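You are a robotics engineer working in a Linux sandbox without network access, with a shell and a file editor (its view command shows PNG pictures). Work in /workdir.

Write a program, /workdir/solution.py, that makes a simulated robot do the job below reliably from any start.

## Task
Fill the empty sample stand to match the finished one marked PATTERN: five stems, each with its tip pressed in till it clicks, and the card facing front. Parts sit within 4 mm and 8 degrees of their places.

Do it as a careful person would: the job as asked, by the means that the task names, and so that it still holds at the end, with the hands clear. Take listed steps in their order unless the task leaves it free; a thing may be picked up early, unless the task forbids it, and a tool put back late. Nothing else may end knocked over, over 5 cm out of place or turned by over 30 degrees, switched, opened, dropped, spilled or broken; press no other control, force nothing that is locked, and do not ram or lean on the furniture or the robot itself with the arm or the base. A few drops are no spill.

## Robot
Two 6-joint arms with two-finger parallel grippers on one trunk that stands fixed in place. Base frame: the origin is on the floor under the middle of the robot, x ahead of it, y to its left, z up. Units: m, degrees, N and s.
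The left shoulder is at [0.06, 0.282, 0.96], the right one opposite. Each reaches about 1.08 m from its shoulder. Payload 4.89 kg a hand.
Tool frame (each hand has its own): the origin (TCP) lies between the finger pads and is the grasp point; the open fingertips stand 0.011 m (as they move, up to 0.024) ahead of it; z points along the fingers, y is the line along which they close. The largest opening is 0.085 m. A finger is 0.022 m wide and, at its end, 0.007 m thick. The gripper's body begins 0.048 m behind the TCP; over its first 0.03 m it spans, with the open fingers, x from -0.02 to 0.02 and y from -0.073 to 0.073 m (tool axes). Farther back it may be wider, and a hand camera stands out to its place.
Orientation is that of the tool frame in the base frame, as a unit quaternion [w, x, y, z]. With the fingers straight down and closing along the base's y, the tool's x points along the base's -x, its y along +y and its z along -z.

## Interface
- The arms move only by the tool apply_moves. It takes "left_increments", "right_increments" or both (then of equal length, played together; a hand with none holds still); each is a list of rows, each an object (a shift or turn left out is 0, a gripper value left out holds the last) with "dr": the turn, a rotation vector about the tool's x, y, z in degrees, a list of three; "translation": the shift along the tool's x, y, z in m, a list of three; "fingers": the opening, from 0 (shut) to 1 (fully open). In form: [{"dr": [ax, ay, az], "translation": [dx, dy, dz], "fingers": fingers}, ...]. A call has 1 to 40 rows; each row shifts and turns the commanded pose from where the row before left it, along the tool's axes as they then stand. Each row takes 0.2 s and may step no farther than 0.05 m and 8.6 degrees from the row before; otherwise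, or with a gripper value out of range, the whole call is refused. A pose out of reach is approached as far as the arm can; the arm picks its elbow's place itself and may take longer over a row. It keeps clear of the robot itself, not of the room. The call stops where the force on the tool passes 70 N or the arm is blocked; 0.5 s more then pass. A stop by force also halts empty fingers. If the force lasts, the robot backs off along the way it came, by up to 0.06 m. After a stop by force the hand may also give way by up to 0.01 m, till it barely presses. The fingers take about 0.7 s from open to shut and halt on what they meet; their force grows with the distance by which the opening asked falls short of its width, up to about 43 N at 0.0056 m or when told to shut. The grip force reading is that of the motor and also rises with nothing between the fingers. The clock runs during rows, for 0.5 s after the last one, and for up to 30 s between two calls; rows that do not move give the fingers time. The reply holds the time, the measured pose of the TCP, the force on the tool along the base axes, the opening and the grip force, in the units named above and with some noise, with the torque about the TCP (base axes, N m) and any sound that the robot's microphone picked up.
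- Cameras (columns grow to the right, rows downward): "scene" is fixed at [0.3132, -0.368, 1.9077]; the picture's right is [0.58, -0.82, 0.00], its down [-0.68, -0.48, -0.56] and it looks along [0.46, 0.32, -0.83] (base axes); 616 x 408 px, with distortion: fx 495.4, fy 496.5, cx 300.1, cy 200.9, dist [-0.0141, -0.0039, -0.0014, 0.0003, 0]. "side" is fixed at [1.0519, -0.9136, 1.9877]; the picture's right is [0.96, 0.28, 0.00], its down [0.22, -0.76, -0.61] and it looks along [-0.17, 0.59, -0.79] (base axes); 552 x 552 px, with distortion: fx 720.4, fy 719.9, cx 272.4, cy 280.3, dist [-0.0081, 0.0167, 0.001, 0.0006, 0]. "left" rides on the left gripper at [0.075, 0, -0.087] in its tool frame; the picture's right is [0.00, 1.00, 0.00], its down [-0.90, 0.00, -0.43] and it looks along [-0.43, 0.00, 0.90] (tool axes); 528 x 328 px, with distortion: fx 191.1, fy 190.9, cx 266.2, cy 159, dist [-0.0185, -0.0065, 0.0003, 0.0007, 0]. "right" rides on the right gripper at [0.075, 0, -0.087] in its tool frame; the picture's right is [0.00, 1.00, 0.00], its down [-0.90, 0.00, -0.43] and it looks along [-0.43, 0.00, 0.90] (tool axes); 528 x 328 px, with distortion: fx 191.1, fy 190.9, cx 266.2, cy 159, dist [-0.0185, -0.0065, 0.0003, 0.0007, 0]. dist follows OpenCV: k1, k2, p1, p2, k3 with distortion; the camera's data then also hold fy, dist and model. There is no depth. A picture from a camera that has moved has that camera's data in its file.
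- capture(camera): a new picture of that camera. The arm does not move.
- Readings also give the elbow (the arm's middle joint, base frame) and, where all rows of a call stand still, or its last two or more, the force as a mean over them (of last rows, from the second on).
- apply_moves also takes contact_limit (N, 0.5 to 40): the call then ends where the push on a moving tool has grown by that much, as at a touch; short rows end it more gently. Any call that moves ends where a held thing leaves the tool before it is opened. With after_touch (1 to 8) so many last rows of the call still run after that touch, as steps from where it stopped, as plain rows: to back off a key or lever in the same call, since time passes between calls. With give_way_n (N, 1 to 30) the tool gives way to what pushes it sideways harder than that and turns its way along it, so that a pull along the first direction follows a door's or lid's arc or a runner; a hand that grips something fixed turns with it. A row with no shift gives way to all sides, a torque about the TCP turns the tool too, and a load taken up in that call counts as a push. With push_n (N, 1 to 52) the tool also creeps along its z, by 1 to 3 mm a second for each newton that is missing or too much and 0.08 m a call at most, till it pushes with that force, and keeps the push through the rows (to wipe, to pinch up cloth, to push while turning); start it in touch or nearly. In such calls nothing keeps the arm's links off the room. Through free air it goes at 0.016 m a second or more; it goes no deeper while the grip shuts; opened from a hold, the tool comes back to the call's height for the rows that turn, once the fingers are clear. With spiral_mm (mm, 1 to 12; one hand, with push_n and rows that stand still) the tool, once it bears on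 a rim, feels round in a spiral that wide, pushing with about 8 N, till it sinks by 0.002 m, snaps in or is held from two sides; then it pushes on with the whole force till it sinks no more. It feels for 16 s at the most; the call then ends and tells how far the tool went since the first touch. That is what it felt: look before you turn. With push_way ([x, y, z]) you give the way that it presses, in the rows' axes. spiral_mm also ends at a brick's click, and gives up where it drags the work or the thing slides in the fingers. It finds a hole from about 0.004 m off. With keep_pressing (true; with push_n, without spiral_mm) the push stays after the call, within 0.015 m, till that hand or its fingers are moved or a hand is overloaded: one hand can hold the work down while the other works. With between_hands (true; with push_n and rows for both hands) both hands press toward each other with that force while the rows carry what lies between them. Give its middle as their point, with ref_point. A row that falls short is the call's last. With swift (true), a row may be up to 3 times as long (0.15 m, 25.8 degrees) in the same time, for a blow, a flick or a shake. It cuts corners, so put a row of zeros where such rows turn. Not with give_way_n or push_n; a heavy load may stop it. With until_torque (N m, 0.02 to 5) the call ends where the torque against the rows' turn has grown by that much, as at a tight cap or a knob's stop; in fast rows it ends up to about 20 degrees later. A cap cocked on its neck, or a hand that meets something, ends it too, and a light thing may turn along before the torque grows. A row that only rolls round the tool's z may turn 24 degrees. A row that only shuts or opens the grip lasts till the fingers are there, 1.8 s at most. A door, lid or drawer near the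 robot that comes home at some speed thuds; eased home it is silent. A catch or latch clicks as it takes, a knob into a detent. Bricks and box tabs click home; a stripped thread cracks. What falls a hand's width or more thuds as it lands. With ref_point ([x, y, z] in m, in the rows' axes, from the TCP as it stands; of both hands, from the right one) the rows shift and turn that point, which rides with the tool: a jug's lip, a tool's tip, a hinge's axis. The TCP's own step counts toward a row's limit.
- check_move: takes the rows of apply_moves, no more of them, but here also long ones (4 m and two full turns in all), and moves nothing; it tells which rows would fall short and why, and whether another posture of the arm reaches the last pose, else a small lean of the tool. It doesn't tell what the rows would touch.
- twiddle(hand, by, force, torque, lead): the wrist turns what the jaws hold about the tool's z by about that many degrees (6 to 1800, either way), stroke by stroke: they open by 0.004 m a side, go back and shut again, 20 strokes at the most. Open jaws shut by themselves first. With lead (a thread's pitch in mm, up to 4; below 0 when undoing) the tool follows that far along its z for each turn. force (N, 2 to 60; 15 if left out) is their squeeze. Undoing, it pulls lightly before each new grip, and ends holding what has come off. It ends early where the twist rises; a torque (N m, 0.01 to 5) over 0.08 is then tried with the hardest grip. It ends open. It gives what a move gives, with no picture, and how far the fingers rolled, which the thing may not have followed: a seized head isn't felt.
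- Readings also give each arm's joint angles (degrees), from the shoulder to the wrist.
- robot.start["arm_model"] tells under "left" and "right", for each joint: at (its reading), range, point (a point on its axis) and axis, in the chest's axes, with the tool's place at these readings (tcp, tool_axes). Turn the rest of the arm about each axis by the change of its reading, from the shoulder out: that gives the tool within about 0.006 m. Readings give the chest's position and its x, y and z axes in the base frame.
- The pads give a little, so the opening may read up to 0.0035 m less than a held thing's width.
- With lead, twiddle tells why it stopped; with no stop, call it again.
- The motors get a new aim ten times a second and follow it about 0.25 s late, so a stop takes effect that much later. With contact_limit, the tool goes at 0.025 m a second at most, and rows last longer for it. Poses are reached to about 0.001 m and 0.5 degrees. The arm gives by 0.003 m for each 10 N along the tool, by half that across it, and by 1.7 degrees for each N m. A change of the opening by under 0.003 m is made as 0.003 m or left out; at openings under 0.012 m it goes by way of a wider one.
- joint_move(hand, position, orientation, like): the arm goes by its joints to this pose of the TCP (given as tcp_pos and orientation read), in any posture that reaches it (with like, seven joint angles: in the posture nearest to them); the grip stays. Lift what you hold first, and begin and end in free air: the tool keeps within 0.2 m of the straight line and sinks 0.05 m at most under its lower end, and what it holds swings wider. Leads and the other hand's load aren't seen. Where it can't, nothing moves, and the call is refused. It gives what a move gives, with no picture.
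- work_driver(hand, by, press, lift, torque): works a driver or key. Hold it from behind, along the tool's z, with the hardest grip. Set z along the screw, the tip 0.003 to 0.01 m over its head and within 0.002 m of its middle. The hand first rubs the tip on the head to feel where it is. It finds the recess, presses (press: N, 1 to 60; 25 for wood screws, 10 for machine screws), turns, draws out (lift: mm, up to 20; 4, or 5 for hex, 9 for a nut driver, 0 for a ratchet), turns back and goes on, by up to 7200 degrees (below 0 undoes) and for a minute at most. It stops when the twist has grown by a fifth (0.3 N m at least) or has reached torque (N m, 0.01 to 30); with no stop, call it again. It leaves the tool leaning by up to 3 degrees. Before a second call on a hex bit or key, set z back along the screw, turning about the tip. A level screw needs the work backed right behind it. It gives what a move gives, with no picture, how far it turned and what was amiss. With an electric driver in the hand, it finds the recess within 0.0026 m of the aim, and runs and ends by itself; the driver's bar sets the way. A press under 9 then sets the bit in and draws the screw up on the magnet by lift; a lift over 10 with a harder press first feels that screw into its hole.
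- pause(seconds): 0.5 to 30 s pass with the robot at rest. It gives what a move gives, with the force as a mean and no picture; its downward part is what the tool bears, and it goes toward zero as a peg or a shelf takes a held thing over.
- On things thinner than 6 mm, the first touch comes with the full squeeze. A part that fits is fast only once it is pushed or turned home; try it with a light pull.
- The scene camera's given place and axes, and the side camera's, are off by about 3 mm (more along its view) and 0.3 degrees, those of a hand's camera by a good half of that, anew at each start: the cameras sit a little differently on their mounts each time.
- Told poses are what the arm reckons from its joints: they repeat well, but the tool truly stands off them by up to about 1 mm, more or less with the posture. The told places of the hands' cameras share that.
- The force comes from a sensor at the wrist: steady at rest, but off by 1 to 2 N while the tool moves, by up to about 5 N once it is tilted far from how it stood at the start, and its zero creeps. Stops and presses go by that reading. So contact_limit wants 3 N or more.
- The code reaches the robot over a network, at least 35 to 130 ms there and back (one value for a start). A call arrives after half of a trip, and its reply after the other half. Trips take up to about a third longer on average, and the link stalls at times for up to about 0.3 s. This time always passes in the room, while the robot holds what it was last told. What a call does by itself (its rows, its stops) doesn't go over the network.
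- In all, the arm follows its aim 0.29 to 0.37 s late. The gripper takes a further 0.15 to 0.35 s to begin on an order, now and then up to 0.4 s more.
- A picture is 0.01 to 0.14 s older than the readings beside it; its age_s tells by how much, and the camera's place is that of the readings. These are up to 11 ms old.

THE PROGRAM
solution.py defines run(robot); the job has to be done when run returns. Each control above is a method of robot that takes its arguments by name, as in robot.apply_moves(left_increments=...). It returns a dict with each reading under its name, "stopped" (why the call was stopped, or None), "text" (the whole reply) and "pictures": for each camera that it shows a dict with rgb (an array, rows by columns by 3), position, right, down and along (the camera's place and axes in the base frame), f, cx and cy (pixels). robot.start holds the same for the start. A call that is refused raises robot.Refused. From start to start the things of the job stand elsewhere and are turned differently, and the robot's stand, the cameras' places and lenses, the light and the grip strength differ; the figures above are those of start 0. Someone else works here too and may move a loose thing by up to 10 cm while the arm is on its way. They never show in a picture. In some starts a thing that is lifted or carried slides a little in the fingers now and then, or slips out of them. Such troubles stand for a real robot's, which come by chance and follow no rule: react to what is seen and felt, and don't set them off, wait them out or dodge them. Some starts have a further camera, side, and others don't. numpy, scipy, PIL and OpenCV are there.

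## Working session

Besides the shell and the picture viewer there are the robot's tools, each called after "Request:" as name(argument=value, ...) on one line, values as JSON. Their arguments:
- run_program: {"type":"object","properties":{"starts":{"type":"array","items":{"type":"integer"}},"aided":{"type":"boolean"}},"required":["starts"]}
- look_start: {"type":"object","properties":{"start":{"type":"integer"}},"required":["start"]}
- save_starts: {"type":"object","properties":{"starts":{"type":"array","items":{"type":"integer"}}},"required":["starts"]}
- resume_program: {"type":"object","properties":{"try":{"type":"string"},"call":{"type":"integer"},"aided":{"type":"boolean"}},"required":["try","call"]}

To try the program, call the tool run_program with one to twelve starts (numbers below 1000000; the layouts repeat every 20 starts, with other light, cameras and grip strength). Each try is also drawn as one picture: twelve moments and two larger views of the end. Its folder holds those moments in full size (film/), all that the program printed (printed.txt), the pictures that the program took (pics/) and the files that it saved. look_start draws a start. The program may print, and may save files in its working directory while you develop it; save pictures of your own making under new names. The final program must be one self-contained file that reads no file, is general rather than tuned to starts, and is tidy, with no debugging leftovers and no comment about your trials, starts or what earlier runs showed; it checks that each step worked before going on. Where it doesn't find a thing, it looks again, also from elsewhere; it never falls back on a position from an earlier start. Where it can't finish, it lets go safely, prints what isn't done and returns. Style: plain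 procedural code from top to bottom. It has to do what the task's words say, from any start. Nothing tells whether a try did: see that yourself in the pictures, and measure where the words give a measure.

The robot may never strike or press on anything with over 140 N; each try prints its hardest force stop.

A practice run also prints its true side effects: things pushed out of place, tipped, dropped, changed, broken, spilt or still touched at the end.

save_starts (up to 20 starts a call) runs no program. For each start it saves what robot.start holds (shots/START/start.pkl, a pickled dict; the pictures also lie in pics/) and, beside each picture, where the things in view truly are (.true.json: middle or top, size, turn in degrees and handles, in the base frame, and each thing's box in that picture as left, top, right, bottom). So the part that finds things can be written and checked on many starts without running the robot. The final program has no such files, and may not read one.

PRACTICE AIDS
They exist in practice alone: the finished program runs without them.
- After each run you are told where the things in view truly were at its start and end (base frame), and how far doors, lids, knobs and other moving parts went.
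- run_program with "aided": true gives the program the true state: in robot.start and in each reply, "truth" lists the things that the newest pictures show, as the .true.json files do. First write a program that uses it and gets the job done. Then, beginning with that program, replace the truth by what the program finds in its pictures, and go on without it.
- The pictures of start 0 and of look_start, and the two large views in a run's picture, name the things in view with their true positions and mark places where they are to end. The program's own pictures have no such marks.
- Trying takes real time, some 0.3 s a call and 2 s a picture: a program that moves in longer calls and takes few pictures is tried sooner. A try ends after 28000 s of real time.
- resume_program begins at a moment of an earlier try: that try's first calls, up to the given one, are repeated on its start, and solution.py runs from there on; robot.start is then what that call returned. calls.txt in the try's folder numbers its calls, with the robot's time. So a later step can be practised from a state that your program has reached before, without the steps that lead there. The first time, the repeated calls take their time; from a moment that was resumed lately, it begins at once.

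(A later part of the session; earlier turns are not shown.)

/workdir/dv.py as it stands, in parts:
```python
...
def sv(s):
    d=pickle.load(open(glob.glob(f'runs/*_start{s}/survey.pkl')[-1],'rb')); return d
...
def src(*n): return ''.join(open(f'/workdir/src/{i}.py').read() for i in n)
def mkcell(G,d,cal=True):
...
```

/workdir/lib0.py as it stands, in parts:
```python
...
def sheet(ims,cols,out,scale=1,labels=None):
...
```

```bash
cd /workdir && cat src/p2.py && cat src/p3.py && cat dv.py && cat src/c1.py
```

```text
# ---------------------------------------------------------------- pictures

def picture(cell, hand, raw):
    """A hand camera's picture together with the pose and opening of its hand."""
    place, mount = cell.mounts[hand]
    axes = np.array([raw["right"], raw["down"], raw["along"]], float)
    facing = axes.T @ mount
    position = np.array(raw["position"], float) - facing @ place
    pic = SimpleNamespace(hand=hand, raw=raw, axes=axes, pose=(position, facing),
                          opening=opening(cell, hand))
    develop(cell, pic)
    return pic


def develop(cell, pic):
    """Apply the camera's calibration: its true place, and colours relative to the bench's."""
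    pic.eye = carry(pic.pose, cell.mounts[pic.hand][0] + cell.lens_shift[pic.hand])
    pic.image = pic.raw["rgb"].astype(np.float32) / cell.white[pic.hand]
    pic.screens = finger_bodies(pic.pose, pic.opening)


def take(cell, hand):
    return picture(cell, hand, cell.robot.capture(camera=hand)["pictures"][hand])


def pads(end, width, half=11, thick=8):
    return [block((-half, half), (s * width * 500, s * (width * 500 + thick)),
                  (end * 1000 - 37.5, end * 1000)) for s in (-1, 1)]


def finger_bodies(pose, width):
    """Convex bodies that cover the two fingers."""
    end, half = finger_end(width) * 1000, width * 500
    bodies = pads(end / 1000, width, 10.3)
    for s in (-1, 1):
        bodies.append(block((-11, 10), (s * (half + 7), s * (half + 15)), (end - 50, end - 12)))
        bodies.append(np.vstack([block((-17, 17), (s * (half + 4), s * (half + 23)), [end - 30]),
                                 block((-19, 14), (s * 3, s * 72), [-62])]))
    bodies.append(block((-20, 14), (-45, 45), (-62, -48)))
    return [carry(pose, body) for body in bodies]


def flatten(pic, points):
    seen = (points - pic.eye) @ pic.axes.T
    return seen[..., :2] / np.maximum(seen[..., 2:], 1e-3)


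def project(pic, points):
    x, y = np.moveaxis(np.clip(flatten(pic, points), -2.5, 2.5), -1, 0)
    k1, k2, p1, p2, k3 = pic.raw["dist"]
    r2 = x * x + y * y
    gain = 1 + np.minimum(r2, 3) * (k1 + np.minimum(r2, 3) * (k2 + np.minimum(r2, 3) * k3))
    return np.stack([pic.raw["f"] * (x * gain + 2 * p1 * x * y + p2 * (r2 + 2 * x * x)) + pic.raw["cx"],
                     pic.raw["fy"] * (y * gain + p1 * (r2 + 2 * y * y) + 2 * p2 * x * y) + pic.raw["cy"]],
                    -1)


def sample(image, pixels):
    """Bilinear look-up; zero outside the picture."""
    flat = np.asarray(pixels, np.float32).reshape(-1, 2)
    padded = np.pad(flat, ((0, -len(flat) % 1024 + 1024), (0, 0))).reshape(-1, 1024, 2)
    values = cv2.remap(image, padded[..., 0], padded[..., 1], cv2.INTER_LINEAR)
    return values.reshape(-1, *image.shape[2:])[:len(flat)].reshape(pixels.shape[:-1] + image.shape[2:])


def open_view(pic, bodies=(), margin=2):
    """Mask of the pixels that neither the fingers nor the given bodies cover."""
    mask = np.ones(pic.image.shape[:2], np.uint8)
    for body in [*pic.screens, *bodies]:
        if ((body - pic.eye) @ pic.axes[2]).min() > 0.005:
            cv2.fillConvexPoly(mask, cv2.convexHull(np.round(project(pic, body)).astype(np.int32)), 0)
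    size = np.ones((2 * margin + 1,) * 2, np.uint8)
    return cv2.erode(mask, size, borderValue=0).astype(np.float32)


def likeness(colours, wanted, shade=0.35, tint=0.12):
    """1 where the colours are the wanted one, falling to 0; shading counts less than hue."""
    def split(c):
        level = np.mean(c, -1, keepdims=True)
        return np.log(level[..., 0] + 0.12), (c - level) / (level + 0.15)

    (level, hue), (level0, hue0) = split(colours), split(np.array(wanted))
    slack = tint + 0.3 * np.linalg.norm(hue0)
    return np.exp(-0.5 * ((level - level0) ** 2 / shade ** 2 + ((hue - hue0) ** 2).sum(-1) / slack ** 2))


# ---------------------------------------------------------------- fitting models to edges

def outline(pic, bodies, overlaps=False):
    """Points along the silhouettes of convex bodies, as weights on the bodies' stacked corners.

    Returns the two corner indices and the fraction for each point, and its normal in the picture.
    Points that another body covers are left out unless overlaps is set."""
    corners = np.vstack(bodies)
    flat = flatten(pic, corners) * pic.raw["f"]
    firsts = np.cumsum([0] + [len(body) for body in bodies])
    hulls = [a + cv2.convexHull(flat[a:b].astype(np.float32), returnPoints=False)[:, 0]
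             for a, b in zip(firsts, firsts[1:])]
    found = []
    for hull in hulls:
        after = np.roll(hull, -1)
        run = np.r_[0, np.cumsum(np.linalg.norm(flat[after] - flat[hull], axis=1))]
        count = int(np.clip(run[-1] / 1.5, 8, 300))
        along = (np.arange(count) + 0.5) * run[-1] / count
        i = np.clip(np.searchsorted(run, along) - 1, 0, len(hull) - 1)
        a, b, part = hull[i], after[i], (along - run[i]) / (run[i + 1] - run[i] + 1e-12)
        at = flat[a] + (flat[b] - flat[a]) * part[:, None]
        keep = np.ones(count, bool)
        for other in [] if overlaps else hulls:
            if other is not hull:
                edge = flat[np.roll(other, -1)] - flat[other]
                out = edge[:, ::-1] * [1, -1] / (np.linalg.norm(edge, axis=1, keepdims=True) + 1e-12)
                keep &= ((at[:, None] - flat[other]) * out).sum(-1).max(1) > 0.7
        found.append((a[keep], b[keep], part[keep]))
    a, b, part = (np.concatenate(column) for column in zip(*found))
    edge = flat[b] - flat[a]
    return a, b, part[:, None], edge[:, ::-1] * [1, -1] / (np.linalg.norm(edge, axis=1)[:, None] + 1e-12)


def edge_offsets(pic, pixels, normals, reach):
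    """Distance in pixels along each normal to the strongest near edge, and its strength."""
    steps = np.arange(-reach - 1, reach + 1.01, 0.5)
    line = pixels[:, None] + steps[:, None] * normals[:, None]
    tangent = (normals[:, ::-1] * [1, -1])[:, None]
    profile = sum(sample(pic.image, line + k * tangent) for k in (-0.8, 0, 0.8)) / 3
    slope = np.linalg.norm(profile[:, 2:] - profile[:, :-2], axis=-1)
    peak = (slope[:, 1:-1] >= slope[:, 2:]) & (slope[:, 1:-1] >= slope[:, :-2])
    best = np.argmax(peak * slope[:, 1:-1] * np.exp(-0.85 * (steps[2:-2] / reach) ** 2), 1)
    rows = np.arange(len(slope))
    before, at, after = (slope[rows, best + k] for k in range(3))
    finer = 0.25 * np.clip((before - after) / np.minimum(before - 2 * at + after, -1e-6), -1, 1)
    return steps[2:-2][best] + finer, at * peak[rows, best]


def fit(pics, model, guess, spread, reaches=(3, 2, 1.5, 1.5), contrast=0.1, overlaps=False):
    """Adjust the numbers of model(numbers, pic) -> bodies till the outlines lie on edges.

    Returns the numbers and the share of the visible outline that has an edge under it."""
    guess, spread = np.array(guess, float), np.array(spread, float)
    numbers, masks = guess, [open_view(pic, margin=1) for pic in pics]
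    for reach in reaches:
        slopes, offsets, weights = [], [], []
        for pic, mask in zip(pics, masks):
            a, b, part, normals = outline(pic, model(numbers, pic), overlaps)
            pixels = []
            for trial in [numbers, *(numbers + np.diag(spread) / 100)]:
                corners = np.vstack(model(trial, pic))
                pixels.append(project(pic, corners[a] * (1 - part) + corners[b] * part))
            seen = sample(mask, pixels[0]) > 0.99
            offset, strength = edge_offsets(pic, pixels[0], normals, reach)
            slopes.append(100 * ((np.array(pixels[1:]) - pixels[0]) * normals).sum(-1).T[seen])
            offsets.append(offset[seen])
            weights.append(np.minimum(strength[seen] / contrast, 1) ** 2)
        slopes, offsets, weights = np.vstack(slopes), np.concatenate(offsets), np.concatenate(weights)
        if len(offsets) < 8:
            return guess, 0.0
        step = np.zeros(len(guess))
        for scale in (reach, reach / 2, reach / 3, max(reach / 4, 0.4)):
            trust = weights / (1 + ((offsets - slopes @ step) / scale) ** 2) ** 2
            step = np.linalg.solve(slopes.T @ (slopes * trust[:, None]) + np.eye(len(guess)) / 2,
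                                   slopes.T @ (trust * offsets) + (guess - numbers) / spread / 2)
        numbers = numbers + step * spread
    return numbers, float(np.mean(weights * (abs(offsets - slopes @ step) < 0.7)))


def edge_scores(pics, bodies, shifts, contrast=0.1, overlaps=False):
    """For each shift of the bodies, how well their outlines meet edges (0 to 1)."""
    total, count = np.zeros(len(shifts)), np.zeros(len(shifts))
    corners = np.vstack(bodies)
    for pic in pics:
        a, b, part, normals = outline(pic, bodies, overlaps)
        pixels = project(pic, corners[a] * (1 - part) + corners[b] * part + shifts[:, None])
        smooth = cv2.GaussianBlur(pic.image, (0, 0), 0.7)
        step = sample(smooth, pixels + 0.7 * normals) - sample(smooth, pixels - 0.7 * normals)
        seen = sample(open_view(pic, margin=1), pixels) > 0.99
        total += (np.tanh(np.linalg.norm(step, axis=-1) / (2 * contrast)) * seen).sum(1)
        count += seen.sum(1)
    return total / np.maximum(count, 0.5 * count.max() + 10)


def calibrate(cell, hand, pics):
    """Take the camera's white from the bench, and its true place from the open fingers."""
    strip = grid(np.arange(0.70, 0.77, 0.01), np.arange(-0.45, 0.45, 0.01), [BENCH])
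    colours = np.vstack([sample(pic.raw["rgb"], project(pic, strip))[
        sample(open_view(pic), project(pic, strip)) > 0.99] for pic in pics]).astype(np.float32)
    ranked = colours[np.argsort(colours.sum(1))]
    cell.white[hand] = ranked[int(0.6 * len(ranked)):int(0.85 * len(ranked))].mean(0)
    for pic in pics:
        develop(cell, pic)
        pic.screens = pic.screens[2:]
    shape = pads(0.0099, FULL_OPENING, 9.7)
    steps = span(0.005, 0.001)
    shifts = grid(steps, steps, 2 * steps) @ cell.mounts[hand][1]
    scores = sum(edge_scores([pic], [carry(pic.pose, pad) for pad in shape], -shifts @ pic.pose[1].T, 0.25)
                 for pic in pics)
    cell.lens_shift[hand], _ = fit(pics, lambda n, pic: [carry(pic.pose, pad - n) for pad in shape],
                                   shifts[scores.argmax()], [0.003] * 3, contrast=0.2)
    for pic in pics:
        develop(cell, pic)


# ---------------------------------------------------------------- the things on the bench
# Colours are relative to the bench's top; sizes are in mm.

BLACK, YELLOW, MAROON, ROSE = (0.22, 0.22, 0.22), (1.0, 0.82, 0.25), (0.6, 0.28, 0.38), (0.85, 0.7, 0.75)
CREAM, GREY, WHITE = (1.09, 1.08, 0.98), (0.79, 0.8, 0.81), (0.85, 0.83, 0.77)
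STEM_COLOURS = {"pink": (0.8, 0.47, 0.53), "white": WHITE, "blue": (0.22, 0.37, 0.58),
                "gold": (0.68, 0.52, 0.2), "green": (0.26, 0.48, 0.3)}
VIVID = [colour for colour in STEM_COLOURS.values() if colour != WHITE]

SOCKETS = block([-14], np.arange(2, -3, -1) * 42, [8])
STEM_HOLES = block([0], np.arange(2, -3, -1) * 46, [7])
TIP_HOLES = block([-35], np.arange(2, -3, -1) * 42, [8])
STAND_SLOT, BOARD_SLOT = np.array([0.022, 0, 0.019]), np.array([0.04, 0, 0.014])

STAND = [block((-35, 35), (-110, 110), (0, 19.5)), block((14, 30), (-101.5, 101.5), (19.5, 31))]
STEM_BOARD = [block((-25, 25), (-115, 115), (0, 12))]
TIP_BOARD = [block((-55, 55), (-110, 110), (0, 14))]
CARD = [block((-1, 1), (-95, 95), (0, 88))]


def rim(x, y, z):
    """Points round the front and the ends of a rectangle."""
    return np.vstack([block([-x], span(y, 4), [z]), block(span(x, 4), (-y, y), [z])])


# Each look is a list of (colours, tint tolerance, weight, points of one height).
LOOKS = {
    "pattern": [([BLACK], 0.12, 1, block(span(28, 4), span(104, 4), [19])),
                ([YELLOW], 0.12, 2, block(span(8, 4) - 53, span(32, 4), [0])),
                ([BLACK], 0.12, -1, rim(45, 122, 10))],
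    "stand": [([BLACK], 0.12, 1, block(span(32, 4), span(108, 4), [12])),
              ([BLACK], 0.12, -1, rim(46, 122, 0))],
    "stem board": [([CREAM], 0.015, 1, block((-21, -17, 17, 21), span(112, 4), [12])),
                   ([CREAM], 0.015, -1, rim(36, 126, 6)),
                   (VIVID, 0.05, 1, block(span(4, 4), np.add.outer(span(92, 46), span(4, 4)).ravel(), [22])),
                   (VIVID, 0.05, -1, block((-18, 0, 18), span(92, 46)[1:] - 23, [22]))],
    "tip board": [([MAROON], 0.03, 1, block(span(4, 4) + 40, span(92, 4), [93])),
                  ([MAROON], 0.03, -1, block(span(4, 4) + 40, (-110, -106, -102, 102, 106, 110), [93])),
                  ([ROSE], 0.015, 0.5, block([40], span(92, 4), [50])),
                  ([GREY], 0.02, 0.5, block(span(40, 4) - 10, span(104, 4), [14]))],
}


# ---------------------------------------------------------------- finding the stands and boards

def best_spot(pics, look, taken):
    """The spot whose colours best match a look, away from the spots already taken."""
    xs, ys = np.arange(0.42, 1.06, 0.004), np.arange(-0.62, 0.62, 0.004)
    maps = []
    for colours, tint, _, points in look:
        cells = grid(xs, ys, [BENCH + points[0, 2]]).reshape(len(xs), len(ys), 3)
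        total, seen = 0.0, 1e-3
        for pic in pics:
            pixels = project(pic, cells)
            weight = (sample(open_view(pic), pixels) > 0.99) * (0.3 / np.linalg.norm(cells - pic.eye, axis=-1)) ** 4
            image = sample(cv2.GaussianBlur(pic.image, (0, 0), 0.7), pixels)
            total = total + weight * np.max([likeness(image, c, tint=tint) for c in colours], 0)
            seen = seen + weight
        maps.append(np.float32(total / seen))
    free = np.ones((len(xs), len(ys)))
    for spot in taken:
        free *= distance(grid(xs, ys, [0]), [prism(spot, (-55, 55), (-150, 150), 0)]).reshape(free.shape) > 0
    best = (-np.inf, None)
    for yaw in span(45, 3):
        score = 0
        for (_, _, weight, points), likely in zip(look, maps):
            kernel = np.zeros((81, 81), np.float32)
            cells = np.round(points @ turn(UP, yaw).T / 0.004).astype(int) + 40
            np.add.at(kernel, (cells[:, 0], cells[:, 1]), weight / len(points))
            score = score + free * cv2.filter2D(likely, -1, kernel, borderType=cv2.BORDER_CONSTANT)
        i, j = np.unravel_index(score.argmax(), score.shape)
        best = max(best, (score[i, j], (xs[i], ys[j], yaw)))
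    return np.array(best[1]), best[0]


import pickle,numpy as np,cv2,glob
from lib0 import sheet
import lib0
def sv(s):
    d=pickle.load(open(glob.glob(f'runs/*_start{s}/survey.pkl')[-1],'rb')); return d
def tru(s):
    st,th=lib0.load(s%20); 
    for f in glob.glob(f'runs/*_start{100+s%20}/survey.pkl'):
        d=pickle.load(open(f,'rb'))
        for t in [d['start']['truth']]+[p[4] for p in d['pics']]:
            for x in (t.get('things') if isinstance(t,dict) else t) or []: th.setdefault(x['name'],x)
    return th
def src(*n): return ''.join(open(f'/workdir/src/{i}.py').read() for i in n)
def mkcell(G,d,cal=True):
    from types import SimpleNamespace
    cell=SimpleNamespace(reading=d['start'],mounts={},lens_shift={h:np.zeros(3) for h in G['SIDE']},white={h:np.float32([200]*3) for h in G['SIDE']})
    for h in G['SIDE']:
        pose=G['measured'](cell,h); raw=d['startpics'][h]
        cell.mounts[h]=G['local'](pose,raw['position']),np.array([raw['right'],raw['down'],raw['along']])@pose[1]
    pics=[]
    for tag,h,raw,r,t in d['pics']:
        cell.reading=r; p=G['picture'](cell,h,raw); p.tag=tag; pics.append(p)
    if cal:
        for h in G['SIDE']: G['calibrate'](cell,h,[p for p in pics if p.hand==h and p.tag=='near'])
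    return cell,pics
import pickle
def run(robot):
    cell=SimpleNamespace(robot=robot,reading=robot.start,aim={})
    for h in SIDE: cell.aim[h]=measured(cell,h)
    T=robot.start['truth']; T={x['name']:x for x in (T.get('things') if isinstance(T,dict) else T)}
    out={'start':{k:v for k,v in robot.start.items() if k!='pictures'},'startpics':{h:robot.start['pictures'][h] for h in SIDE},'pics':[]}
    def shot(h,tag):
        r=robot.capture(camera=h); out['pics'].append((tag,h,r['pictures'][h],{k:v for k,v in cell.reading.items() if k not in('pictures','truth')},r.get('truth')))
    sx=T['header card']['centre'][0]
    for h,ys in (('left',(0.3,0.08)),('right',(-0.16,-0.4))):
        for y in ys: travel(cell,h,(np.array([0.58,y,0.98]),tool(0,15))); shot(h,'near')
        if h=='left': move(cell,h,(np.array([0.58,0.3,0.98]),tool(0,15)))
    for h,ys in (('right',(-0.45,-0.2)),('left',(0.28,0.05))):
        for y in ys:
            g=(np.array([sx-0.04,y,0.93]),tool(0,0))
            if not posture(h,g): g=(np.array([sx-0.04,y,0.93]),tool(0,10))
            travel(cell,h,g); shot(h,'far')
        park(cell,h)
    pickle.dump(out,open('survey.pkl','wb'))
```

```bash
cd /workdir && cat t3.py && cat lib0.py && cat exp0.py | head -150 && cat dump.py && python dump.py | head -120
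```

```text
from dv import *
import time
exec(src('p1','p2','p3'))
np.set_printoptions(precision=2,suppress=True,linewidth=200)
for s in range(100,110):
  d=sv(s); cell,allp=mkcell(globals(),d); T=tru(s)
  for pics in (allp[:4],allp):
    taken=[]; out=[]; t=time.time()
    for n,tn in (('pattern','pattern stand'),('stand','empty sample stand'),('tip board','tip board'),('stem board','stem board')):
        sp,sc=best_spot(pics,LOOKS[n],taken); taken.append(sp)
        s2,sc2=best_spot(pics,LOOKS[n],taken)
        tt=np.r_[T[tn]['centre'][:2],T[tn]['yaw']+90]+[0.015*(n=='pattern'),0,0]
        out.append('%s %s %.2f/%.2f |'%(n,((sp-tt)*[1000,1000,1]).round().astype(int),sc,sc2))
    print(s,*out,round(time.time()-t,1))
import json,pickle,glob
import numpy as np, cv2
def load(s):
    st=pickle.load(open(f'shots/{s}/start.pkl','rb'))
    th={}
    for f in glob.glob(f'shots/{s}/pics/*.true.json'):
        for x in json.load(open(f))['things']:
            th[x['name']]=x
    return st,th
def project(pic,P):
    P=np.asarray(P,float)-np.asarray(pic['position'])
    z=P@np.asarray(pic['along']); x=P@np.asarray(pic['right'])/z; y=P@np.asarray(pic['down'])/z
    k1,k2,p1,p2,k3=pic['dist']; r2=x*x+y*y
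    g=1+k1*r2+k2*r2*r2+k3*r2**3
    xd=x*g+2*p1*x*y+p2*(r2+2*x*x); yd=y*g+p1*(r2+2*y*y)+2*p2*x*y
    return np.stack([pic['f']*xd+pic['cx'],pic['fy']*yd+pic['cy']],-1)
def ortho(pic,x0,x1,y0,y1,z,res):
    xs=np.arange(x1,x0,-res); ys=np.arange(y1,y0,-res)
    X,Y=np.meshgrid(xs,ys,indexing='ij')
    uv=project(pic,np.stack([X,Y,np.full_like(X,z)],-1)).astype(np.float32)
    return cv2.remap(pic['rgb'],uv[...,0],uv[...,1],cv2.INTER_CUBIC)
def sheet(ims,cols,out,scale=1,labels=None):
    ims=[cv2.resize(np.ascontiguousarray(i),None,fx=scale,fy=scale,interpolation=cv2.INTER_CUBIC) if scale!=1 else np.ascontiguousarray(i).copy() for i in ims]
    h=max(i.shape[0] for i in ims); w=max(i.shape[1] for i in ims)
    rows=(len(ims)+cols-1)//cols
    S=np.zeros((rows*h,cols*w,3),np.uint8)
    for k,i in enumerate(ims):
        if i.ndim==2: i=np.dstack([i]*3)
        if labels: cv2.putText(i,str(labels[k]),(3,14),0,0.5,(255,255,0),1)
        S[k//cols*h:k//cols*h+i.shape[0],k%cols*w:k%cols*w+i.shape[1]]=i
    cv2.imwrite(out,S[...,::-1])
def pk(f):
    return list(pickle.load(open(f,'rb'))['pictures'].values())[0]
def pks(f):
    d=pickle.load(open(f,'rb')); return list(d['pictures'].values())[0],d['state']
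def plane_view(pic,o,ex,ey,xr,yr,res,grid=0.01,gamma=1.0):
    xs=np.arange(xr[0],xr[1],res); ys=np.arange(yr[0],yr[1],res)
    X,Y=np.meshgrid(xs,ys)
    P=np.asarray(o)+X[...,None]*np.asarray(ex)+Y[...,None]*np.asarray(ey)
    uv=project(pic,P).astype(np.float32)
    im=cv2.remap(pic['rgb'],uv[...,0],uv[...,1],cv2.INTER_CUBIC)
    im=(255*(im/255.)**gamma).astype(np.uint8)
    if grid:
        ov=im.copy()
        for g in np.arange(np.ceil(xr[0]/grid),xr[1]/grid):
            c=int(round((g*grid-xr[0])/res)); cv2.line(ov,(c,0),(c,im.shape[0]),(255,0,0) if g==0 else (0,255,255),1)
            if g%2==0: cv2.putText(im,'%g'%round(g*grid*1000,1),(c+1,10),0,0.33,(255,255,0),1);cv2.putText(ov,'%g'%round(g*grid*1000,1),(c+1,10),0,0.33,(255,255,0),1)
        for g in np.arange(np.ceil(yr[0]/grid),yr[1]/grid):
            c=int(round((g*grid-yr[0])/res)); cv2.line(ov,(0,c),(im.shape[1],c),(255,0,0) if g==0 else (0,255,255),1)
            if g%2==0: cv2.putText(im,'%g'%round(g*grid*1000,1),(1,c-1),0,0.33,(255,255,0),1);cv2.putText(ov,'%g'%round(g*grid*1000,1),(1,c-1),0,0.33,(255,255,0),1)
        im=cv2.addWeighted(im,0.72,ov,0.28,0)
    return im
CAL={}
def mm(prof): return [(h/1000,r/1000) for h,r in prof]
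STAND=[box((-0.035,0.035),(-0.11,0.11),(0,0.0195)),box((0.014,0.030),(-0.1015,0.1015),(0.0195,0.031))]
HOLES=[lathe([(0.0195,0.0099)],(-0.014,i*0.042)) for i in range(-2,3)]
STEM=[lathe(mm([(0,9),(19,9)])),lathe(mm([(19,3.2),(54,3.2)]))]
SHANK=lathe(mm([(0,1.0),(0.8,1.5),(6,1.5)]))
TIPS={'lip brush':[SHANK,lathe(mm([(6,3.5),(19,3.7)])),lathe(mm([(19,3.7),(23,4.5),(27,4.2),(31,2.8),(36,0.4)]))],
'mascara brush':[SHANK,lathe(mm([(6,3),(11,3)])),lathe(mm([(11,5),(36,3.2)]))],
'silicone tip':[SHANK,lathe(mm([(6,3),(9,5.2),(12,6),(17,5.7),(24,3.4),(31,0.5)]))],
'large flocked tip':[SHANK,lathe(mm([(6,3),(18,4.8),(22,4.8),(27,3.8),(31,2),(32,0.8)]))],
'steel ball tip':[SHANK,lathe(mm([(6,3),(15,3)])),lathe(mm([(20-6*np.cos(a),6*np.sin(a)) for a in np.linspace(0.1,3.04,12)]))]}
def zend(w): return 0.024-0.0571*(0.996-np.sqrt(1-((w/2-0.0052)/0.0571)**2))
def shoot(h,name=None):
    raw=snap2(h,name) if name else snap(h); p,R=pose(h); w=S['r'][h+'_opening']
    pic=mkpic(raw,CAL[h],R)
    pic['hide']=place(pads(w,zend(w))+padhide(w,zend(w)),p,R)
    return pic
def q(h,p,R,fingers=None,still=1,**k):
    p0,R0=pose(h)
    return play(h,rows_to(p0,R0,np.array(p,float),R,fingers=fingers)+[{}]*still,**k)
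def settle(h,p,R,tol=0.0003):
    for i in range(6):
        p0,R0=pose(h); e=p-p0
        if np.linalg.norm(e[:2])<tol and abs(e[2])<2*tol: break
        q(h,p0+0.7*e,R if i==0 else R0)
    print('  settled',i,np.round(e*1000,1))
def over(h,p,R,z=0.92,fingers=None):
    p0,R0=pose(h); q(h,[p0[0],p0[1],max(z,p0[2])],R0,still=0); q(h,[p[0],p[1],max(z,p[2])],R,fingers,still=0); q(h,p,R)
def calibrate(h):
    raw=snap2(h,'cal_'+h[0]); CAL[h],a,b=calib(raw,*pose(h),S['r'][h+'_opening']); print('cal',h,CAL[h],a,b)
def fit_flat(pics,parts,x0,sig=(0.003,0.003,0.001,2),reaches=(5,4,3,2,1.5),**k):
    x,a,b=gfit(pics,lambda x,k:place(parts,x[:3],rz(x[3])),x0,sig,reaches,hide=lambda k:pics[k]['hide'],**k)
    print('  fit',np.round(x,4),round(a,2),round(b,2)); return x
def fit_rod(pics,parts,t,R,sig=(0.002,0.002,0.002,3,3),reaches=(5,4,3,2,1.5),**k):
    f=lambda x:R@Rot.from_rotvec([x[3],x[4],0],degrees=True).as_matrix()
    x,a,b=gfit(pics,lambda x,k:place(parts,x[:3],f(x)),np.r_[t,0,0],sig,reaches,hide=lambda k:pics[k]['hide'],**k)
    print('  rod',np.round(x[:3],4),np.round(f(x)[:,2],3),round(a,2),round(b,2)); return x[:3],f(x)
def log(h,tag=''):
    r=S['r']; print('   ',tag,r[h+'_tcp_pos'],'F',r[h+'_ft_force'],'T',r[h+'_wrist_torque'],r[h+'_opening'],r[h+'_gripper_force'],r['stopped'] or '',{k:v for k,v in r.items() if 'sound' in k or 'hear' in k},[l for l in r['text'].split('\n') if not l.startswith(('left','right','chest','time'))])
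def shift(h,d,n=1,still=0,**k):
    p,R=pose(h); return play(h,[{'translation':(R.T@np.array(d,float)/n).tolist()}]*n+[{}]*still,**k)
def tr(name):
    x=truth(S['r']).get(name)
    if x: print('   truth',name,x['centre'],x['yaw'],x['tilt'],x['foot_top_z'])
    return x
CMD={}
def sync(h): CMD[h]=pose(h)
def mv(h,p,R=None,fingers=None,still=1,step=0.04,**k):
    p0,R0=CMD[h]; R=R0 if R is None else R
    r=play(h,rows_to(p0,R0,np.array(p,float),R,step=step,fingers=fingers)+[{}]*still,**k)
    if r['stopped'] or 'push_n' in k: sync(h)
    else: CMD[h]=(np.array(p,float),R)
    return r
def ov(h,p,R,z=0.92,fingers=None):
    p0,R0=CMD[h]; mv(h,[p0[0],p0[1],max(z,p0[2])],R0,still=0); mv(h,[p[0],p[1],max(z,p[2])],R,fingers,still=0); mv(h,p,R)
def lg(h,tag=''):
    r=S['r']; print('   ',tag,'t',r['time_s'],r[h+'_tcp_pos'],'F',r[h+'_ft_force'],'T',r[h+'_wrist_torque'],r[h+'_opening'],r[h+'_gripper_force'],{k:v for k,v in r.items() if not k.startswith(('left','right','chest','time','text','pictures','truth','stopped'))},[l[:200] for l in r['text'].split('\n') if not l.startswith(('left','right','chest','time'))])
def split(R):
    z=R[:,2]; ax=np.cross(-UP,z); sw=ax/max(np.linalg.norm(ax),1e-9)*np.degrees(np.arccos(np.clip(-z[2],-1,1)))
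    M=turn(sw,-1)@R@DOWN
    return sw,np.degrees(np.arctan2(M[1,0],M[0,0]))
def leg(h,a,b,step=0.035):
    (p0,R0),(p1,R1)=a,b; s0,t0=split(R0); s1,t1=split(R1); q0,q1=ik(h,p0,R0),ik(h,p1,R1)
    want=SIDE[h]*((q1[5]-q0[5])-(q1[0]-q0[0])); d=t1-t0; d+=360*np.round((want-d)/360)
    n=int(max(1,np.ceil(np.linalg.norm(p1-p0)/step),np.ceil((np.linalg.norm(s1-s0)+abs(d))/8)))
    return [(p0+(p1-p0)*t,turn(s0+(s1-s0)*t,1)@rz(t0+d*t)@DOWN) for t in np.arange(1,n+1)/n]
def move(h,*way,fingers=None,still=1,step=0.035,**k):
    a=pose(h); rows=[]
    for b in way:
        b=(np.array(b[0],float),b[1])
        if ik(h,*b) is None: print('UNREACHABLE',h,b[0]); return
        for c in leg(h,a,b,step):
            rows.append({'translation':(a[1].T@(c[0]-a[0])).tolist(),'dr':Rot.from_matrix(a[1].T@c[1]).as_rotvec(degrees=True).tolist()}); a=c
    if fingers is not None: rows[0]['fingers']=fingers/0.085
    return play(h,rows+[{}]*still,**k)
def travel(h,p,R,z=0.92,**k):
    p0,R0=pose(h); z=max(z,p[2])
    return move(h,([p0[0],p0[1],max(z,p0[2])],R0),([p[0],p[1],z],R),(p,R),**k)
def axisR(a):
    a=unit(a); ax=np.cross(UP,a); return turn(ax/max(np.linalg.norm(ax),1e-9),np.degrees(np.arccos(a[2])))
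import json,pickle,glob
import numpy as np
for s in range(20):
    st=pickle.load(open(f'shots/{s}/start.pkl','rb'))
    th={}
    for f in glob.glob(f'shots/{s}/pics/*.true.json'):
        for x in json.load(open(f))['things']:
            th[(x['name'],tuple(x.get('centre',[])))]=x
    print('== start',s,'side' in st['pictures'],'scene',st['pictures']['scene']['position'],st['pictures']['scene']['f'],st['pictures']['scene']['rgb'].shape,'hand f',st['pictures']['left']['f'],st['pictures']['right']['f'])
    stems=sorted([(x['centre'][1],x['name'][:2]) for x in th.values() if 'sample stem' in x['name']])
    print('   stems',[n for _,n in stems])
    for k in sorted(th):
        x=th[k]
        if 'sample stem' in x['name'] or x['name']=='flocked tip': continue
        if 'size' not in x: print('   ',x); continue
        print('   %-10s'%x['name'][:10],*x['centre'],int(x['yaw']),x['tilt'],end=' |')
    print()
== start 0 True scene [ 0.3132 -0.368   1.9077] 495.4 (408, 616, 3) hand f 191.1 191.1
   stems ['bl', 'pi', 'gr', 'go', 'wh']
   empty samp 0.857 -0.108 0.765 -82 0 |   header car 0.906 -0.38 0.808 -90 0 |   large floc 0.828 -0.464 0.775 117 4 |   lip brush  0.769 -0.099 0.754 -172 87 |   mascara br 0.938 -0.151 0.754 152 94 |   silicone t 0.759 -0.403 0.756 -20 104 |   steel ball 0.831 -0.38 0.771 -90 0 |   stem board 0.751 0.156 0.756 -94 0 |
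== start 1 True scene [ 0.9251 -0.6415  1.7742] 383.7 (408, 616, 3) hand f 191.1 191.1
   stems ['bl', 'pi', 'gr', 'go', 'wh']
   empty samp 0.9 -0.026 0.765 -91 0 |   header car 0.907 -0.28 0.808 -91 0 |   large floc 0.832 -0.321 0.774 -91 0 |   lip brush  0.813 -0.127 0.754 -156 87 |   mascara br 0.945 -0.347 0.754 -42 94 |   silicone t 0.835 -0.456 0.756 -117 104 |   steel ball 0.832 -0.279 0.771 -91 0 |   stem board 0.754 0.223 0.756 -83 0 |   tip board  0.867 -0.28 0.765 -91 0 |
== start 2 True scene [-0.0156 -1.117   1.3411] 554.6 (408, 616, 3) hand f 191.1 191.1
   stems ['bl', 'pi', 'gr', 'go', 'wh']
   empty samp 0.699 -0.033 0.765 -85 0 |   header car 0.706 -0.28 0.808 -90 0 |   large floc 0.631 -0.322 0.774 -90 0 |   lip brush  0.686 -0.463 0.754 -78 87 |   mascara br 0.517 -0.076 0.754 -149 94 |   pattern st 0.69 0.247 0.803 -90 0 |    {'name': 'right press trigger', 'centre': [0.798, 0.073, 0.785], 'moves': 'slides', 'axis': [0.0, 0.0, -1.0], 'now': -0.0, 'shut_open': [0.0, 0.003], 'box': [210, 210, 229, 217]}
   silicone t 0.631 -0.364 0.773 -90 0 |   steel ball 0.631 -0.28 0.771 -90 0 |   stem board 0.551 0.218 0.756 -88 0 |   tip board  0.666 -0.28 0.765 -90 0 |
== start 3 True scene [ 0.0675 -0.4252  1.6905] 467.5 (408, 616, 3) hand f 191.1 191.1
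   stems ['bl', 'pi', 'gr', 'go', 'wh']
   empty samp 0.78 0.044 0.765 -89 0 |   header car 0.803 -0.208 0.808 -86 0 |   large floc 0.732 -0.255 0.774 -86 0 |   lip brush  0.688 0.146 0.754 -85 87 |   mascara br 0.673 -0.395 0.754 -170 94 |   silicone t 0.598 -0.371 0.756 -123 104 |   stem board 0.677 0.293 0.756 -93 0 |   tip board  0.764 -0.211 0.765 -86 0 |
== start 4 True scene [-0.0783 -0.6666  1.8726] 554.6 (408, 616, 3) hand f 191.1 191.1
   stems ['bl', 'pi', 'gr', 'go', 'wh']
   empty samp 0.876 0.028 0.765 -93 0 |   header car 0.906 -0.23 0.808 -90 0 |   large floc 0.831 -0.272 0.774 -90 0 |   lip brush  0.723 -0.122 0.754 -159 87 |   pattern st 0.9 0.31 0.803 -93 0 |   silicone t 0.836 -0.441 0.756 -50 104 |   steel ball 0.831 -0.23 0.771 -90 0 |   stem board 0.772 0.297 0.756 -91 0 |   tip board  0.866 -0.23 0.765 -90 0 |
== start 5 True scene [-0.0036 -0.701   2.0345] 554.6 (408, 616, 3) hand f 191.1 191.1
   stems ['bl', 'pi', 'gr', 'go', 'wh']
   empty samp 0.866 -0.124 0.765 -86 0 |   finished w 1.047 -0.364 0.763 92 90 |   finished w 1.047 -0.331 0.763 88 90 |   header car 0.906 -0.38 0.808 -90 0 |   large floc 0.831 -0.422 0.774 -90 0 |   lip brush  0.722 -0.32 0.754 119 87 |   mascara br 0.922 -0.56 0.754 -98 94 |   silicone t 0.714 -0.433 0.756 129 104 |   steel ball 0.831 -0.38 0.771 -90 0 |   stem board 0.752 0.112 0.756 -76 0 |   tip board  0.866 -0.38 0.765 -90 0 |
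== start 6 True scene [ 0.0382 -0.2055  1.6525] 554.6 (408, 616, 3) hand f 191.1 191.1
   stems ['bl', 'pi', 'gr', 'go', 'wh']
   empty samp 0.862 0.038 0.765 -97 0 |   header car 0.906 -0.23 0.808 -90 0 |   large floc 0.831 -0.272 0.774 -90 0 |   lip brush  0.749 -0.139 0.754 114 87 |   mascara br 0.749 -0.29 0.754 -149 94 |   pattern st 0.895 0.337 0.803 -99 0 |   silicone t 0.831 -0.314 0.773 -90 0 |   steel ball 0.831 -0.23 0.771 -90 0 |   stem board 0.781 0.295 0.756 -90 0 |   tip board  0.866 -0.23 0.765 -90 0 |
== start 7 True scene [-0.1463 -0.8961  2.3115] 554.6 (408, 616, 3) hand f 191.1 191.1
   stems ['bl', 'pi', 'gr', 'go', 'wh']
   applicator 0.809 0.536 0.763 179 90 |   empty samp 0.662 0.104 0.765 -90 0 |   header car 0.706 -0.18 0.808 -90 0 |   large floc 0.631 -0.222 0.774 -90 0 |   lip brush  0.571 -0.291 0.754 -88 87 |   mascara br 0.607 -0.06 0.754 154 94 |   pattern st 0.688 0.367 0.803 -81 0 |   silicone t 0.706 -0.372 0.756 -125 104 |   steel ball 0.631 -0.18 0.771 -90 0 |   stem board 0.565 0.342 0.756 -90 0 |   tip board  0.666 -0.18 0.765 -90 0 |
== start 8 True scene [ 0.9216 -0.4077  1.8391] 349.7 (408, 616, 3) hand f 191.1 191.1
   stems ['bl', 'pi', 'gr', 'go', 'wh']
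   empty samp 0.855 0.007 0.765 -85 0 |   header car 0.854 -0.232 0.808 -89 0 |   large floc 0.78 -0.276 0.774 -89 0 |   lip brush  0.89 -0.178 0.754 -118 87 |   mascara br 0.743 -0.296 0.754 -157 94 |   pattern st 0.838 0.284 0.803 -99 0 |   silicone t 0.781 -0.318 0.773 -89 0 |   steel ball 0.779 -0.234 0.771 -89 0 |   stem board 0.717 0.289 0.756 -91 0 |   tip board  0.814 -0.233 0.765 -89 0 |
== start 9 True scene [-0.0674 -0.2162  1.8149] 480.7 (408, 616, 3) hand f 191.1 191.1
   stems ['bl', 'pi', 'gr', 'go', 'wh']
   empty samp 0.763 -0.012 0.765 -83 0 |   header car 0.806 -0.28 0.808 -90 0 |   large floc 0.668 -0.385 0.755 -144 91 |   lip brush  0.653 -0.317 0.754 -146 87 |   mascara br 0.655 0.011 0.754 132 94 |   pattern st 0.787 0.283 0.803 -95 0 |   silicone t 0.694 -0.44 0.756 35 104 |   steel ball 0.731 -0.28 0.771 -90 0 |   stem board 0.657 0.24 0.756 -79 0 |   tip board  0.766 -0.28 0.765 -90 0 |
== start 10 True scene [-0.1404  1.1472  1.6657] 554.6 (408, 616, 3) hand f 191.1 191.1
   stems ['bl', 'pi', 'gr', 'go', 'wh']
   applicator 0.859 0.386 0.763 179 90 |   empty samp 0.699 -0.056 0.765 -87 0 |   header car 0.757 -0.348 0.808 -86 0 |   large floc 0.685 -0.395 0.774 -86 0 |   lip brush  0.769 -0.197 0.754 -176 87 |   mascara br 0.776 -0.121 0.754 -123 94 |   pattern st 0.739 0.226 0.803 -83 0 |   silicone t 0.709 -0.483 0.756 -6 103 |   steel ball 0.682 -0.354 0.771 -86 0 |   stem board 0.615 0.192 0.756 -88 0 |   tip board  0.717 -0.351 0.765 -86 0 |
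== start 11 True scene [1.1629 0.0087 2.1973] 423.5 (408, 616, 3) hand f 191.1 191.1
   stems ['bl', 'pi', 'gr', 'go', 'wh']
   empty samp 0.884 0.022 0.765 -76 0 |   header car 0.899 -0.241 0.808 -87 0 |   large floc 0.826 -0.287 0.774 -87 0 |   lip brush  0.754 -0.04 0.754 -114 87 |   mascara br 0.879 -0.45 0.754 -137 94 |   pattern st 0.903 0.331 0.803 -85 0 |   silicone t 0.828 -0.329 0.773 -87 0 |   steel ball 0.824 -0.245 0.771 -87 0 |   stem board 0.751 0.3 0.756 -78 0 |
== start 12 True scene [ 1.1325 -0.4307  1.8554] 444.0 (408, 616, 3) hand f 191.1 191.1
   stems ['bl', 'pi', 'gr', 'go', 'wh']
   empty samp 0.768 -0.098 0.765 -97 0 |   finished w 0.947 -0.314 0.763 92 90 |   finished w 0.947 -0.281 0.763 88 90 |   header car 0.801 -0.341 0.808 -83 0 |   large floc 0.732 -0.392 0.774 -83 0 |   lip brush  0.671 -0.101 0.754 -127 87 |   mascara br 0.704 0.073 0.754 113 94 |   silicone t 0.737 -0.434 0.773 -83 0 |   steel ball 0.727 -0.35 0.771 -83 0 |   stem board 0.659 0.214 0.756 -113 0 |   tip board  0.761 -0.346 0.765 -83 0 |
== start 13 True scene [ 0.9868 -0.5104  1.9563] 379.2 (408, 616, 3) hand f 191.1 191.1
   stems ['bl', 'pi', 'gr', 'go', 'wh']
   applicator 0.909 0.336 0.763 179 90 |   applicator 0.933 0.338 0.763 -176 90 |   empty samp 0.803 -0.083 0.765 -79 0 |   header car 0.806 -0.38 0.808 -90 0 |   large floc 0.731 -0.422 0.774 -90 0 |   lip brush  0.698 -0.523 0.754 -40 87 |   mascara br 0.609 -0.273 0.754 154 94 |   pattern st 0.793 0.171 0.803 -99 0 |   silicone t 0.646 -0.533 0.756 -129 104 |   steel ball 0.731 -0.38 0.771 -90 0 |   stem board 0.67 0.142 0.756 -93 0 |
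== start 14 True scene [ 1.0786 -0.5139  1.7481] 391.0 (408, 616, 3) hand f 191.1 191.1
   stems ['bl', 'pi', 'gr', 'go', 'wh']
   empty samp 0.849 0.088 0.765 -78 0 |   header car 0.854 -0.173 0.808 -99 0 |   large floc 0.773 -0.202 0.774 -99 0 |   lip brush  0.861 -0.343 0.754 -120 87 |   mascara br 0.694 -0.131 0.754 120 94 |   silicone t 0.692 -0.326 0.756 -19 104 |   steel ball 0.78 -0.161 0.771 -99 0 |   stem board 0.731 0.345 0.756 -90 0 |   tip board  0.814 -0.167 0.765 -99 0 |   tip tray   0.745 0.719 0.757 0 0 |
== start 15 True scene [ 0.9976 -0.7233  1.6467] 443.0 (408, 616, 3) hand f 191.1 191.1
   stems ['bl', 'pi', 'gr', 'go', 'wh']
   applicator 0.809 0.386 0.763 179 90 |   applicator 0.833 0.388 0.763 -176 90 |   empty samp 0.683 -0.082 0.765 -100 0 |   header car 0.706 -0.33 0.808 -90 0 |   large floc 0.631 -0.372 0.774 -90 0 |   lip brush  0.569 -0.349 0.754 -154 87 |   mascara br 0.509 -0.166 0.754 164 94 |   pattern st 0.673 0.184 0.803 -90 0 |   silicone t 0.584 -0.5 0.756 88 104 |   steel ball 0.631 -0.33 0.771 -90 0 |   stem board 0.581 0.195 0.756 -90 0 |
== start 16 True scene [ 1.1572 -0.3709  1.9668] 457.8 (408, 616, 3) hand f 191.1 191.1
   stems ['bl', 'pi', 'gr', 'go', 'wh']
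   empty samp 0.798 -0.066 0.765 -72 0 |   header car 0.856 -0.33 0.808 -90 0 |   large floc 0.781 -0.372 0.774 -90 0 |   lip brush  0.693 -0.142 0.754 88 87 |   mascara br 0.667 -0.291 0.754 169 94 |   pattern st 0.84 0.19 0.803 -84 0 |   silicone t 0.718 -0.471 0.756 75 104 |   steel ball 0.781 -0.33 0.771 -90 0 |   stem board 0.705 0.187 0.756 -74 0 |   tip board  0.816 -0.33 0.765 -90 0 |
== start 17 True scene [ 0.6395 -0.7324  2.0729] 432.8 (408, 616, 3) hand f 191.1 191.1
   stems ['bl', 'pi', 'gr', 'go', 'wh']
   empty samp 0.849 0.047 0.765 -77 0 |   header car 0.853 -0.234 0.808 -87 0 |   large floc 0.78 -0.28 0.774 -87 0 |   lip brush  0.697 -0.227 0.754 -151 87 |   mascara br 0.724 0.086 0.754 -144 94 |   pattern st 0.854 0.334 0.803 -87 0 |   silicone t 0.799 -0.361 0.756 -86 88 |   steel ball 0.778 -0.238 0.771 -87 0 |   stem board 0.718 0.298 0.756 -88 0 |   tip board  0.813 -0.236 0.765 -87 0 |
== start 18 True scene [ 1.2257 -0.4535  1.8555] 453.0 (408, 616, 3) hand f 191.1 191.1
   stems ['bl', 'pi', 'gr', 'go', 'wh']
   empty samp 0.853 -0.114 0.765 -103 0 |   header car 0.902 -0.37 0.808 -90 0 |   large floc 0.827 -0.413 0.774 -90 0 |   lip brush  0.765 -0.086 0.754 -28 87 |   mascara br 0.948 -0.347 0.754 167 94 |   pattern st 0.885 0.176 0.803 -85 0 |   silicone t 0.778 -0.442 0.756 -90 104 |   steel ball 0.827 -0.371 0.771 -90 0 |   stem board 0.764 0.144 0.756 -92 0 |   tip board  0.862 -0.37 0.765 -90 0 |
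== start 19 True scene [ 0.9846 -0.4219  1.8888] 382.9 (408, 616, 3) hand f 191.1 191.1
   stems ['bl', 'pi', 'gr', 'go', 'wh']
   applicator 0.909 0.386 0.763 179 90 |   applicator 0.933 0.388 0.763 -176 90 |   empty samp 0.791 -0.074 0.765 -96 0 |   header car 0.798 -0.325 0.808 -92 0 |   large floc 0.722 -0.365 0.774 -92 0 |   lip brush  0.844 -0.238 0.754 -6 87 |   mascara br 0.662 -0.251 0.754 -143 94 |   pattern st 0.803 0.216 0.803 -84 0 |   silicone t 0.72 -0.407 0.773 -92 0 |   steel ball 0.723 -0.323 0.771 -92 0 |   stem board 0.657 0.175 0.756 -79 0 |
```

View /workdir/start0/pics/000_scene.png

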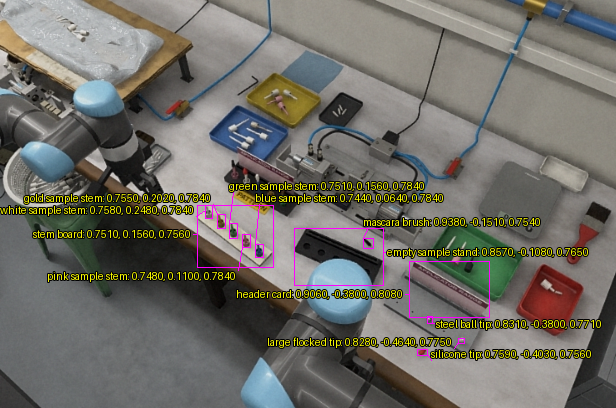

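```bash
cd /workdir && cat > t4.py <<'E'
from dv import *
import sys
exec(src('p1','p2','p3'))
s=int(sys.argv[1])
d=sv(s); cell,allp=mkcell(globals(),d)
sheet([p.raw['rgb'] for p in allp],2,'v/a.png',1.5)
E
python t4.py 100; cat e5.py; cat e6.py | head -80
```

```text
def run(robot):
    S['robot']=robot;S['r']=robot.start; CAL['right']=np.array([0.00164,-0.00039,-0.00079])
    h='right'; R=tool(35,49.3); P=np.array([0.6607,0.0391,0.8385])
    ex=rz(35)@[1,0,0]; ey=rz(35)@[0,1,0]; sync(h)
    mv(h,P+[0,0,0.004],R)
    for o in [(5,0),(-5,0),(4,0),(-4,0),(3,0),(-3,0),(0,3),(0,-3),(2.4,0),(-2.4,0),(0,2.4),(0,-2.4),(1.9,0),(-1.9,0),(0,1.9),(0,-1.9),(1.4,0),(-1.4,0),(0,1.4),(0,-1.4),(1,0),(-1,0)]:
        Q=P+(ex*o[0]+ey*o[1])/1000
        mv(h,Q+[0,0,0.004]); mv(h,Q); p0=pose(h)[0]; F0=S['r'][h+'_ft_force'][2]; out=[]
        for k in range(14):
            mv(h,CMD[h][0]-[0,0,0.0015],still=2); F=S['r'][h+'_ft_force'][2]-F0; z=pose(h)[0][2]; out.append('%.1f:%.1f'%((z-0.835)*1000,F))
            if F>12 or (z<0.831 and F<2) or 'heard' in S['r']: break
        d=(pose(h)[0]-P)*1000
        print(o,'start %.1f %.1f'%((p0-P)@ex*1000,(p0-P)@ey*1000),'end %.1f %.1f'%(d@ex,d@ey),*out,S['r'].get('heard'))
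        if 'heard' in S['r']: break
        mv(h,Q+[0,0,0.004]); shoot(h); tr('mascara brush'); tr('pink sample stem')
def run(robot):
    S['robot']=robot;S['r']=robot.start
    h='right'; R=tool(35,49.3); P=np.array([0.66,-0.1,0.95])
    move(h,(P,R))
    def mean(tag):
        ps=[]
        for i in range(4):
            play(h,[{'translation':[0,0,0.004]},{'translation':[0,0,-0.004]},{},{}]); ps.append(pose(h)[0])
        print(tag,np.round(R.T@(np.mean(ps,0)-P)*1000,2),np.round(Rot.from_matrix(R.T@pose(h)[1]).as_rotvec(degrees=True),2))
    mean('start')
    play(h,[{'translation':[0.00014,0,0]}]*40); play(h,[{'translation':[-0.0056,0,0]}]); mean('40 rows of .14 in one call')
    for i in range(30): play(h,[{'translation':[0.00014,0,0]}])
    play(h,[{'translation':[-0.0042,0,0]}]); mean('30 calls of .14')
    for i in range(30): play(h,[{'translation':[0.0011,0,0.001]}])
    play(h,[{'translation':[-0.033,0,-0.03]}]); mean('30 calls of 1.1,1.0')
    for i in range(30): play(h,[{}])
    mean('30 still calls')
    play(h,[{'dr':[0,0,0.14]}]*40); play(h,[{'dr':[0,0,-5.6]}]); mean('40 rows of .14deg')
    play(h,[{'dr':[0,0,0.104]}]*40); play(h,[{'dr':[0,0,-4.16]}]); mean('40 rows of .104deg')
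```

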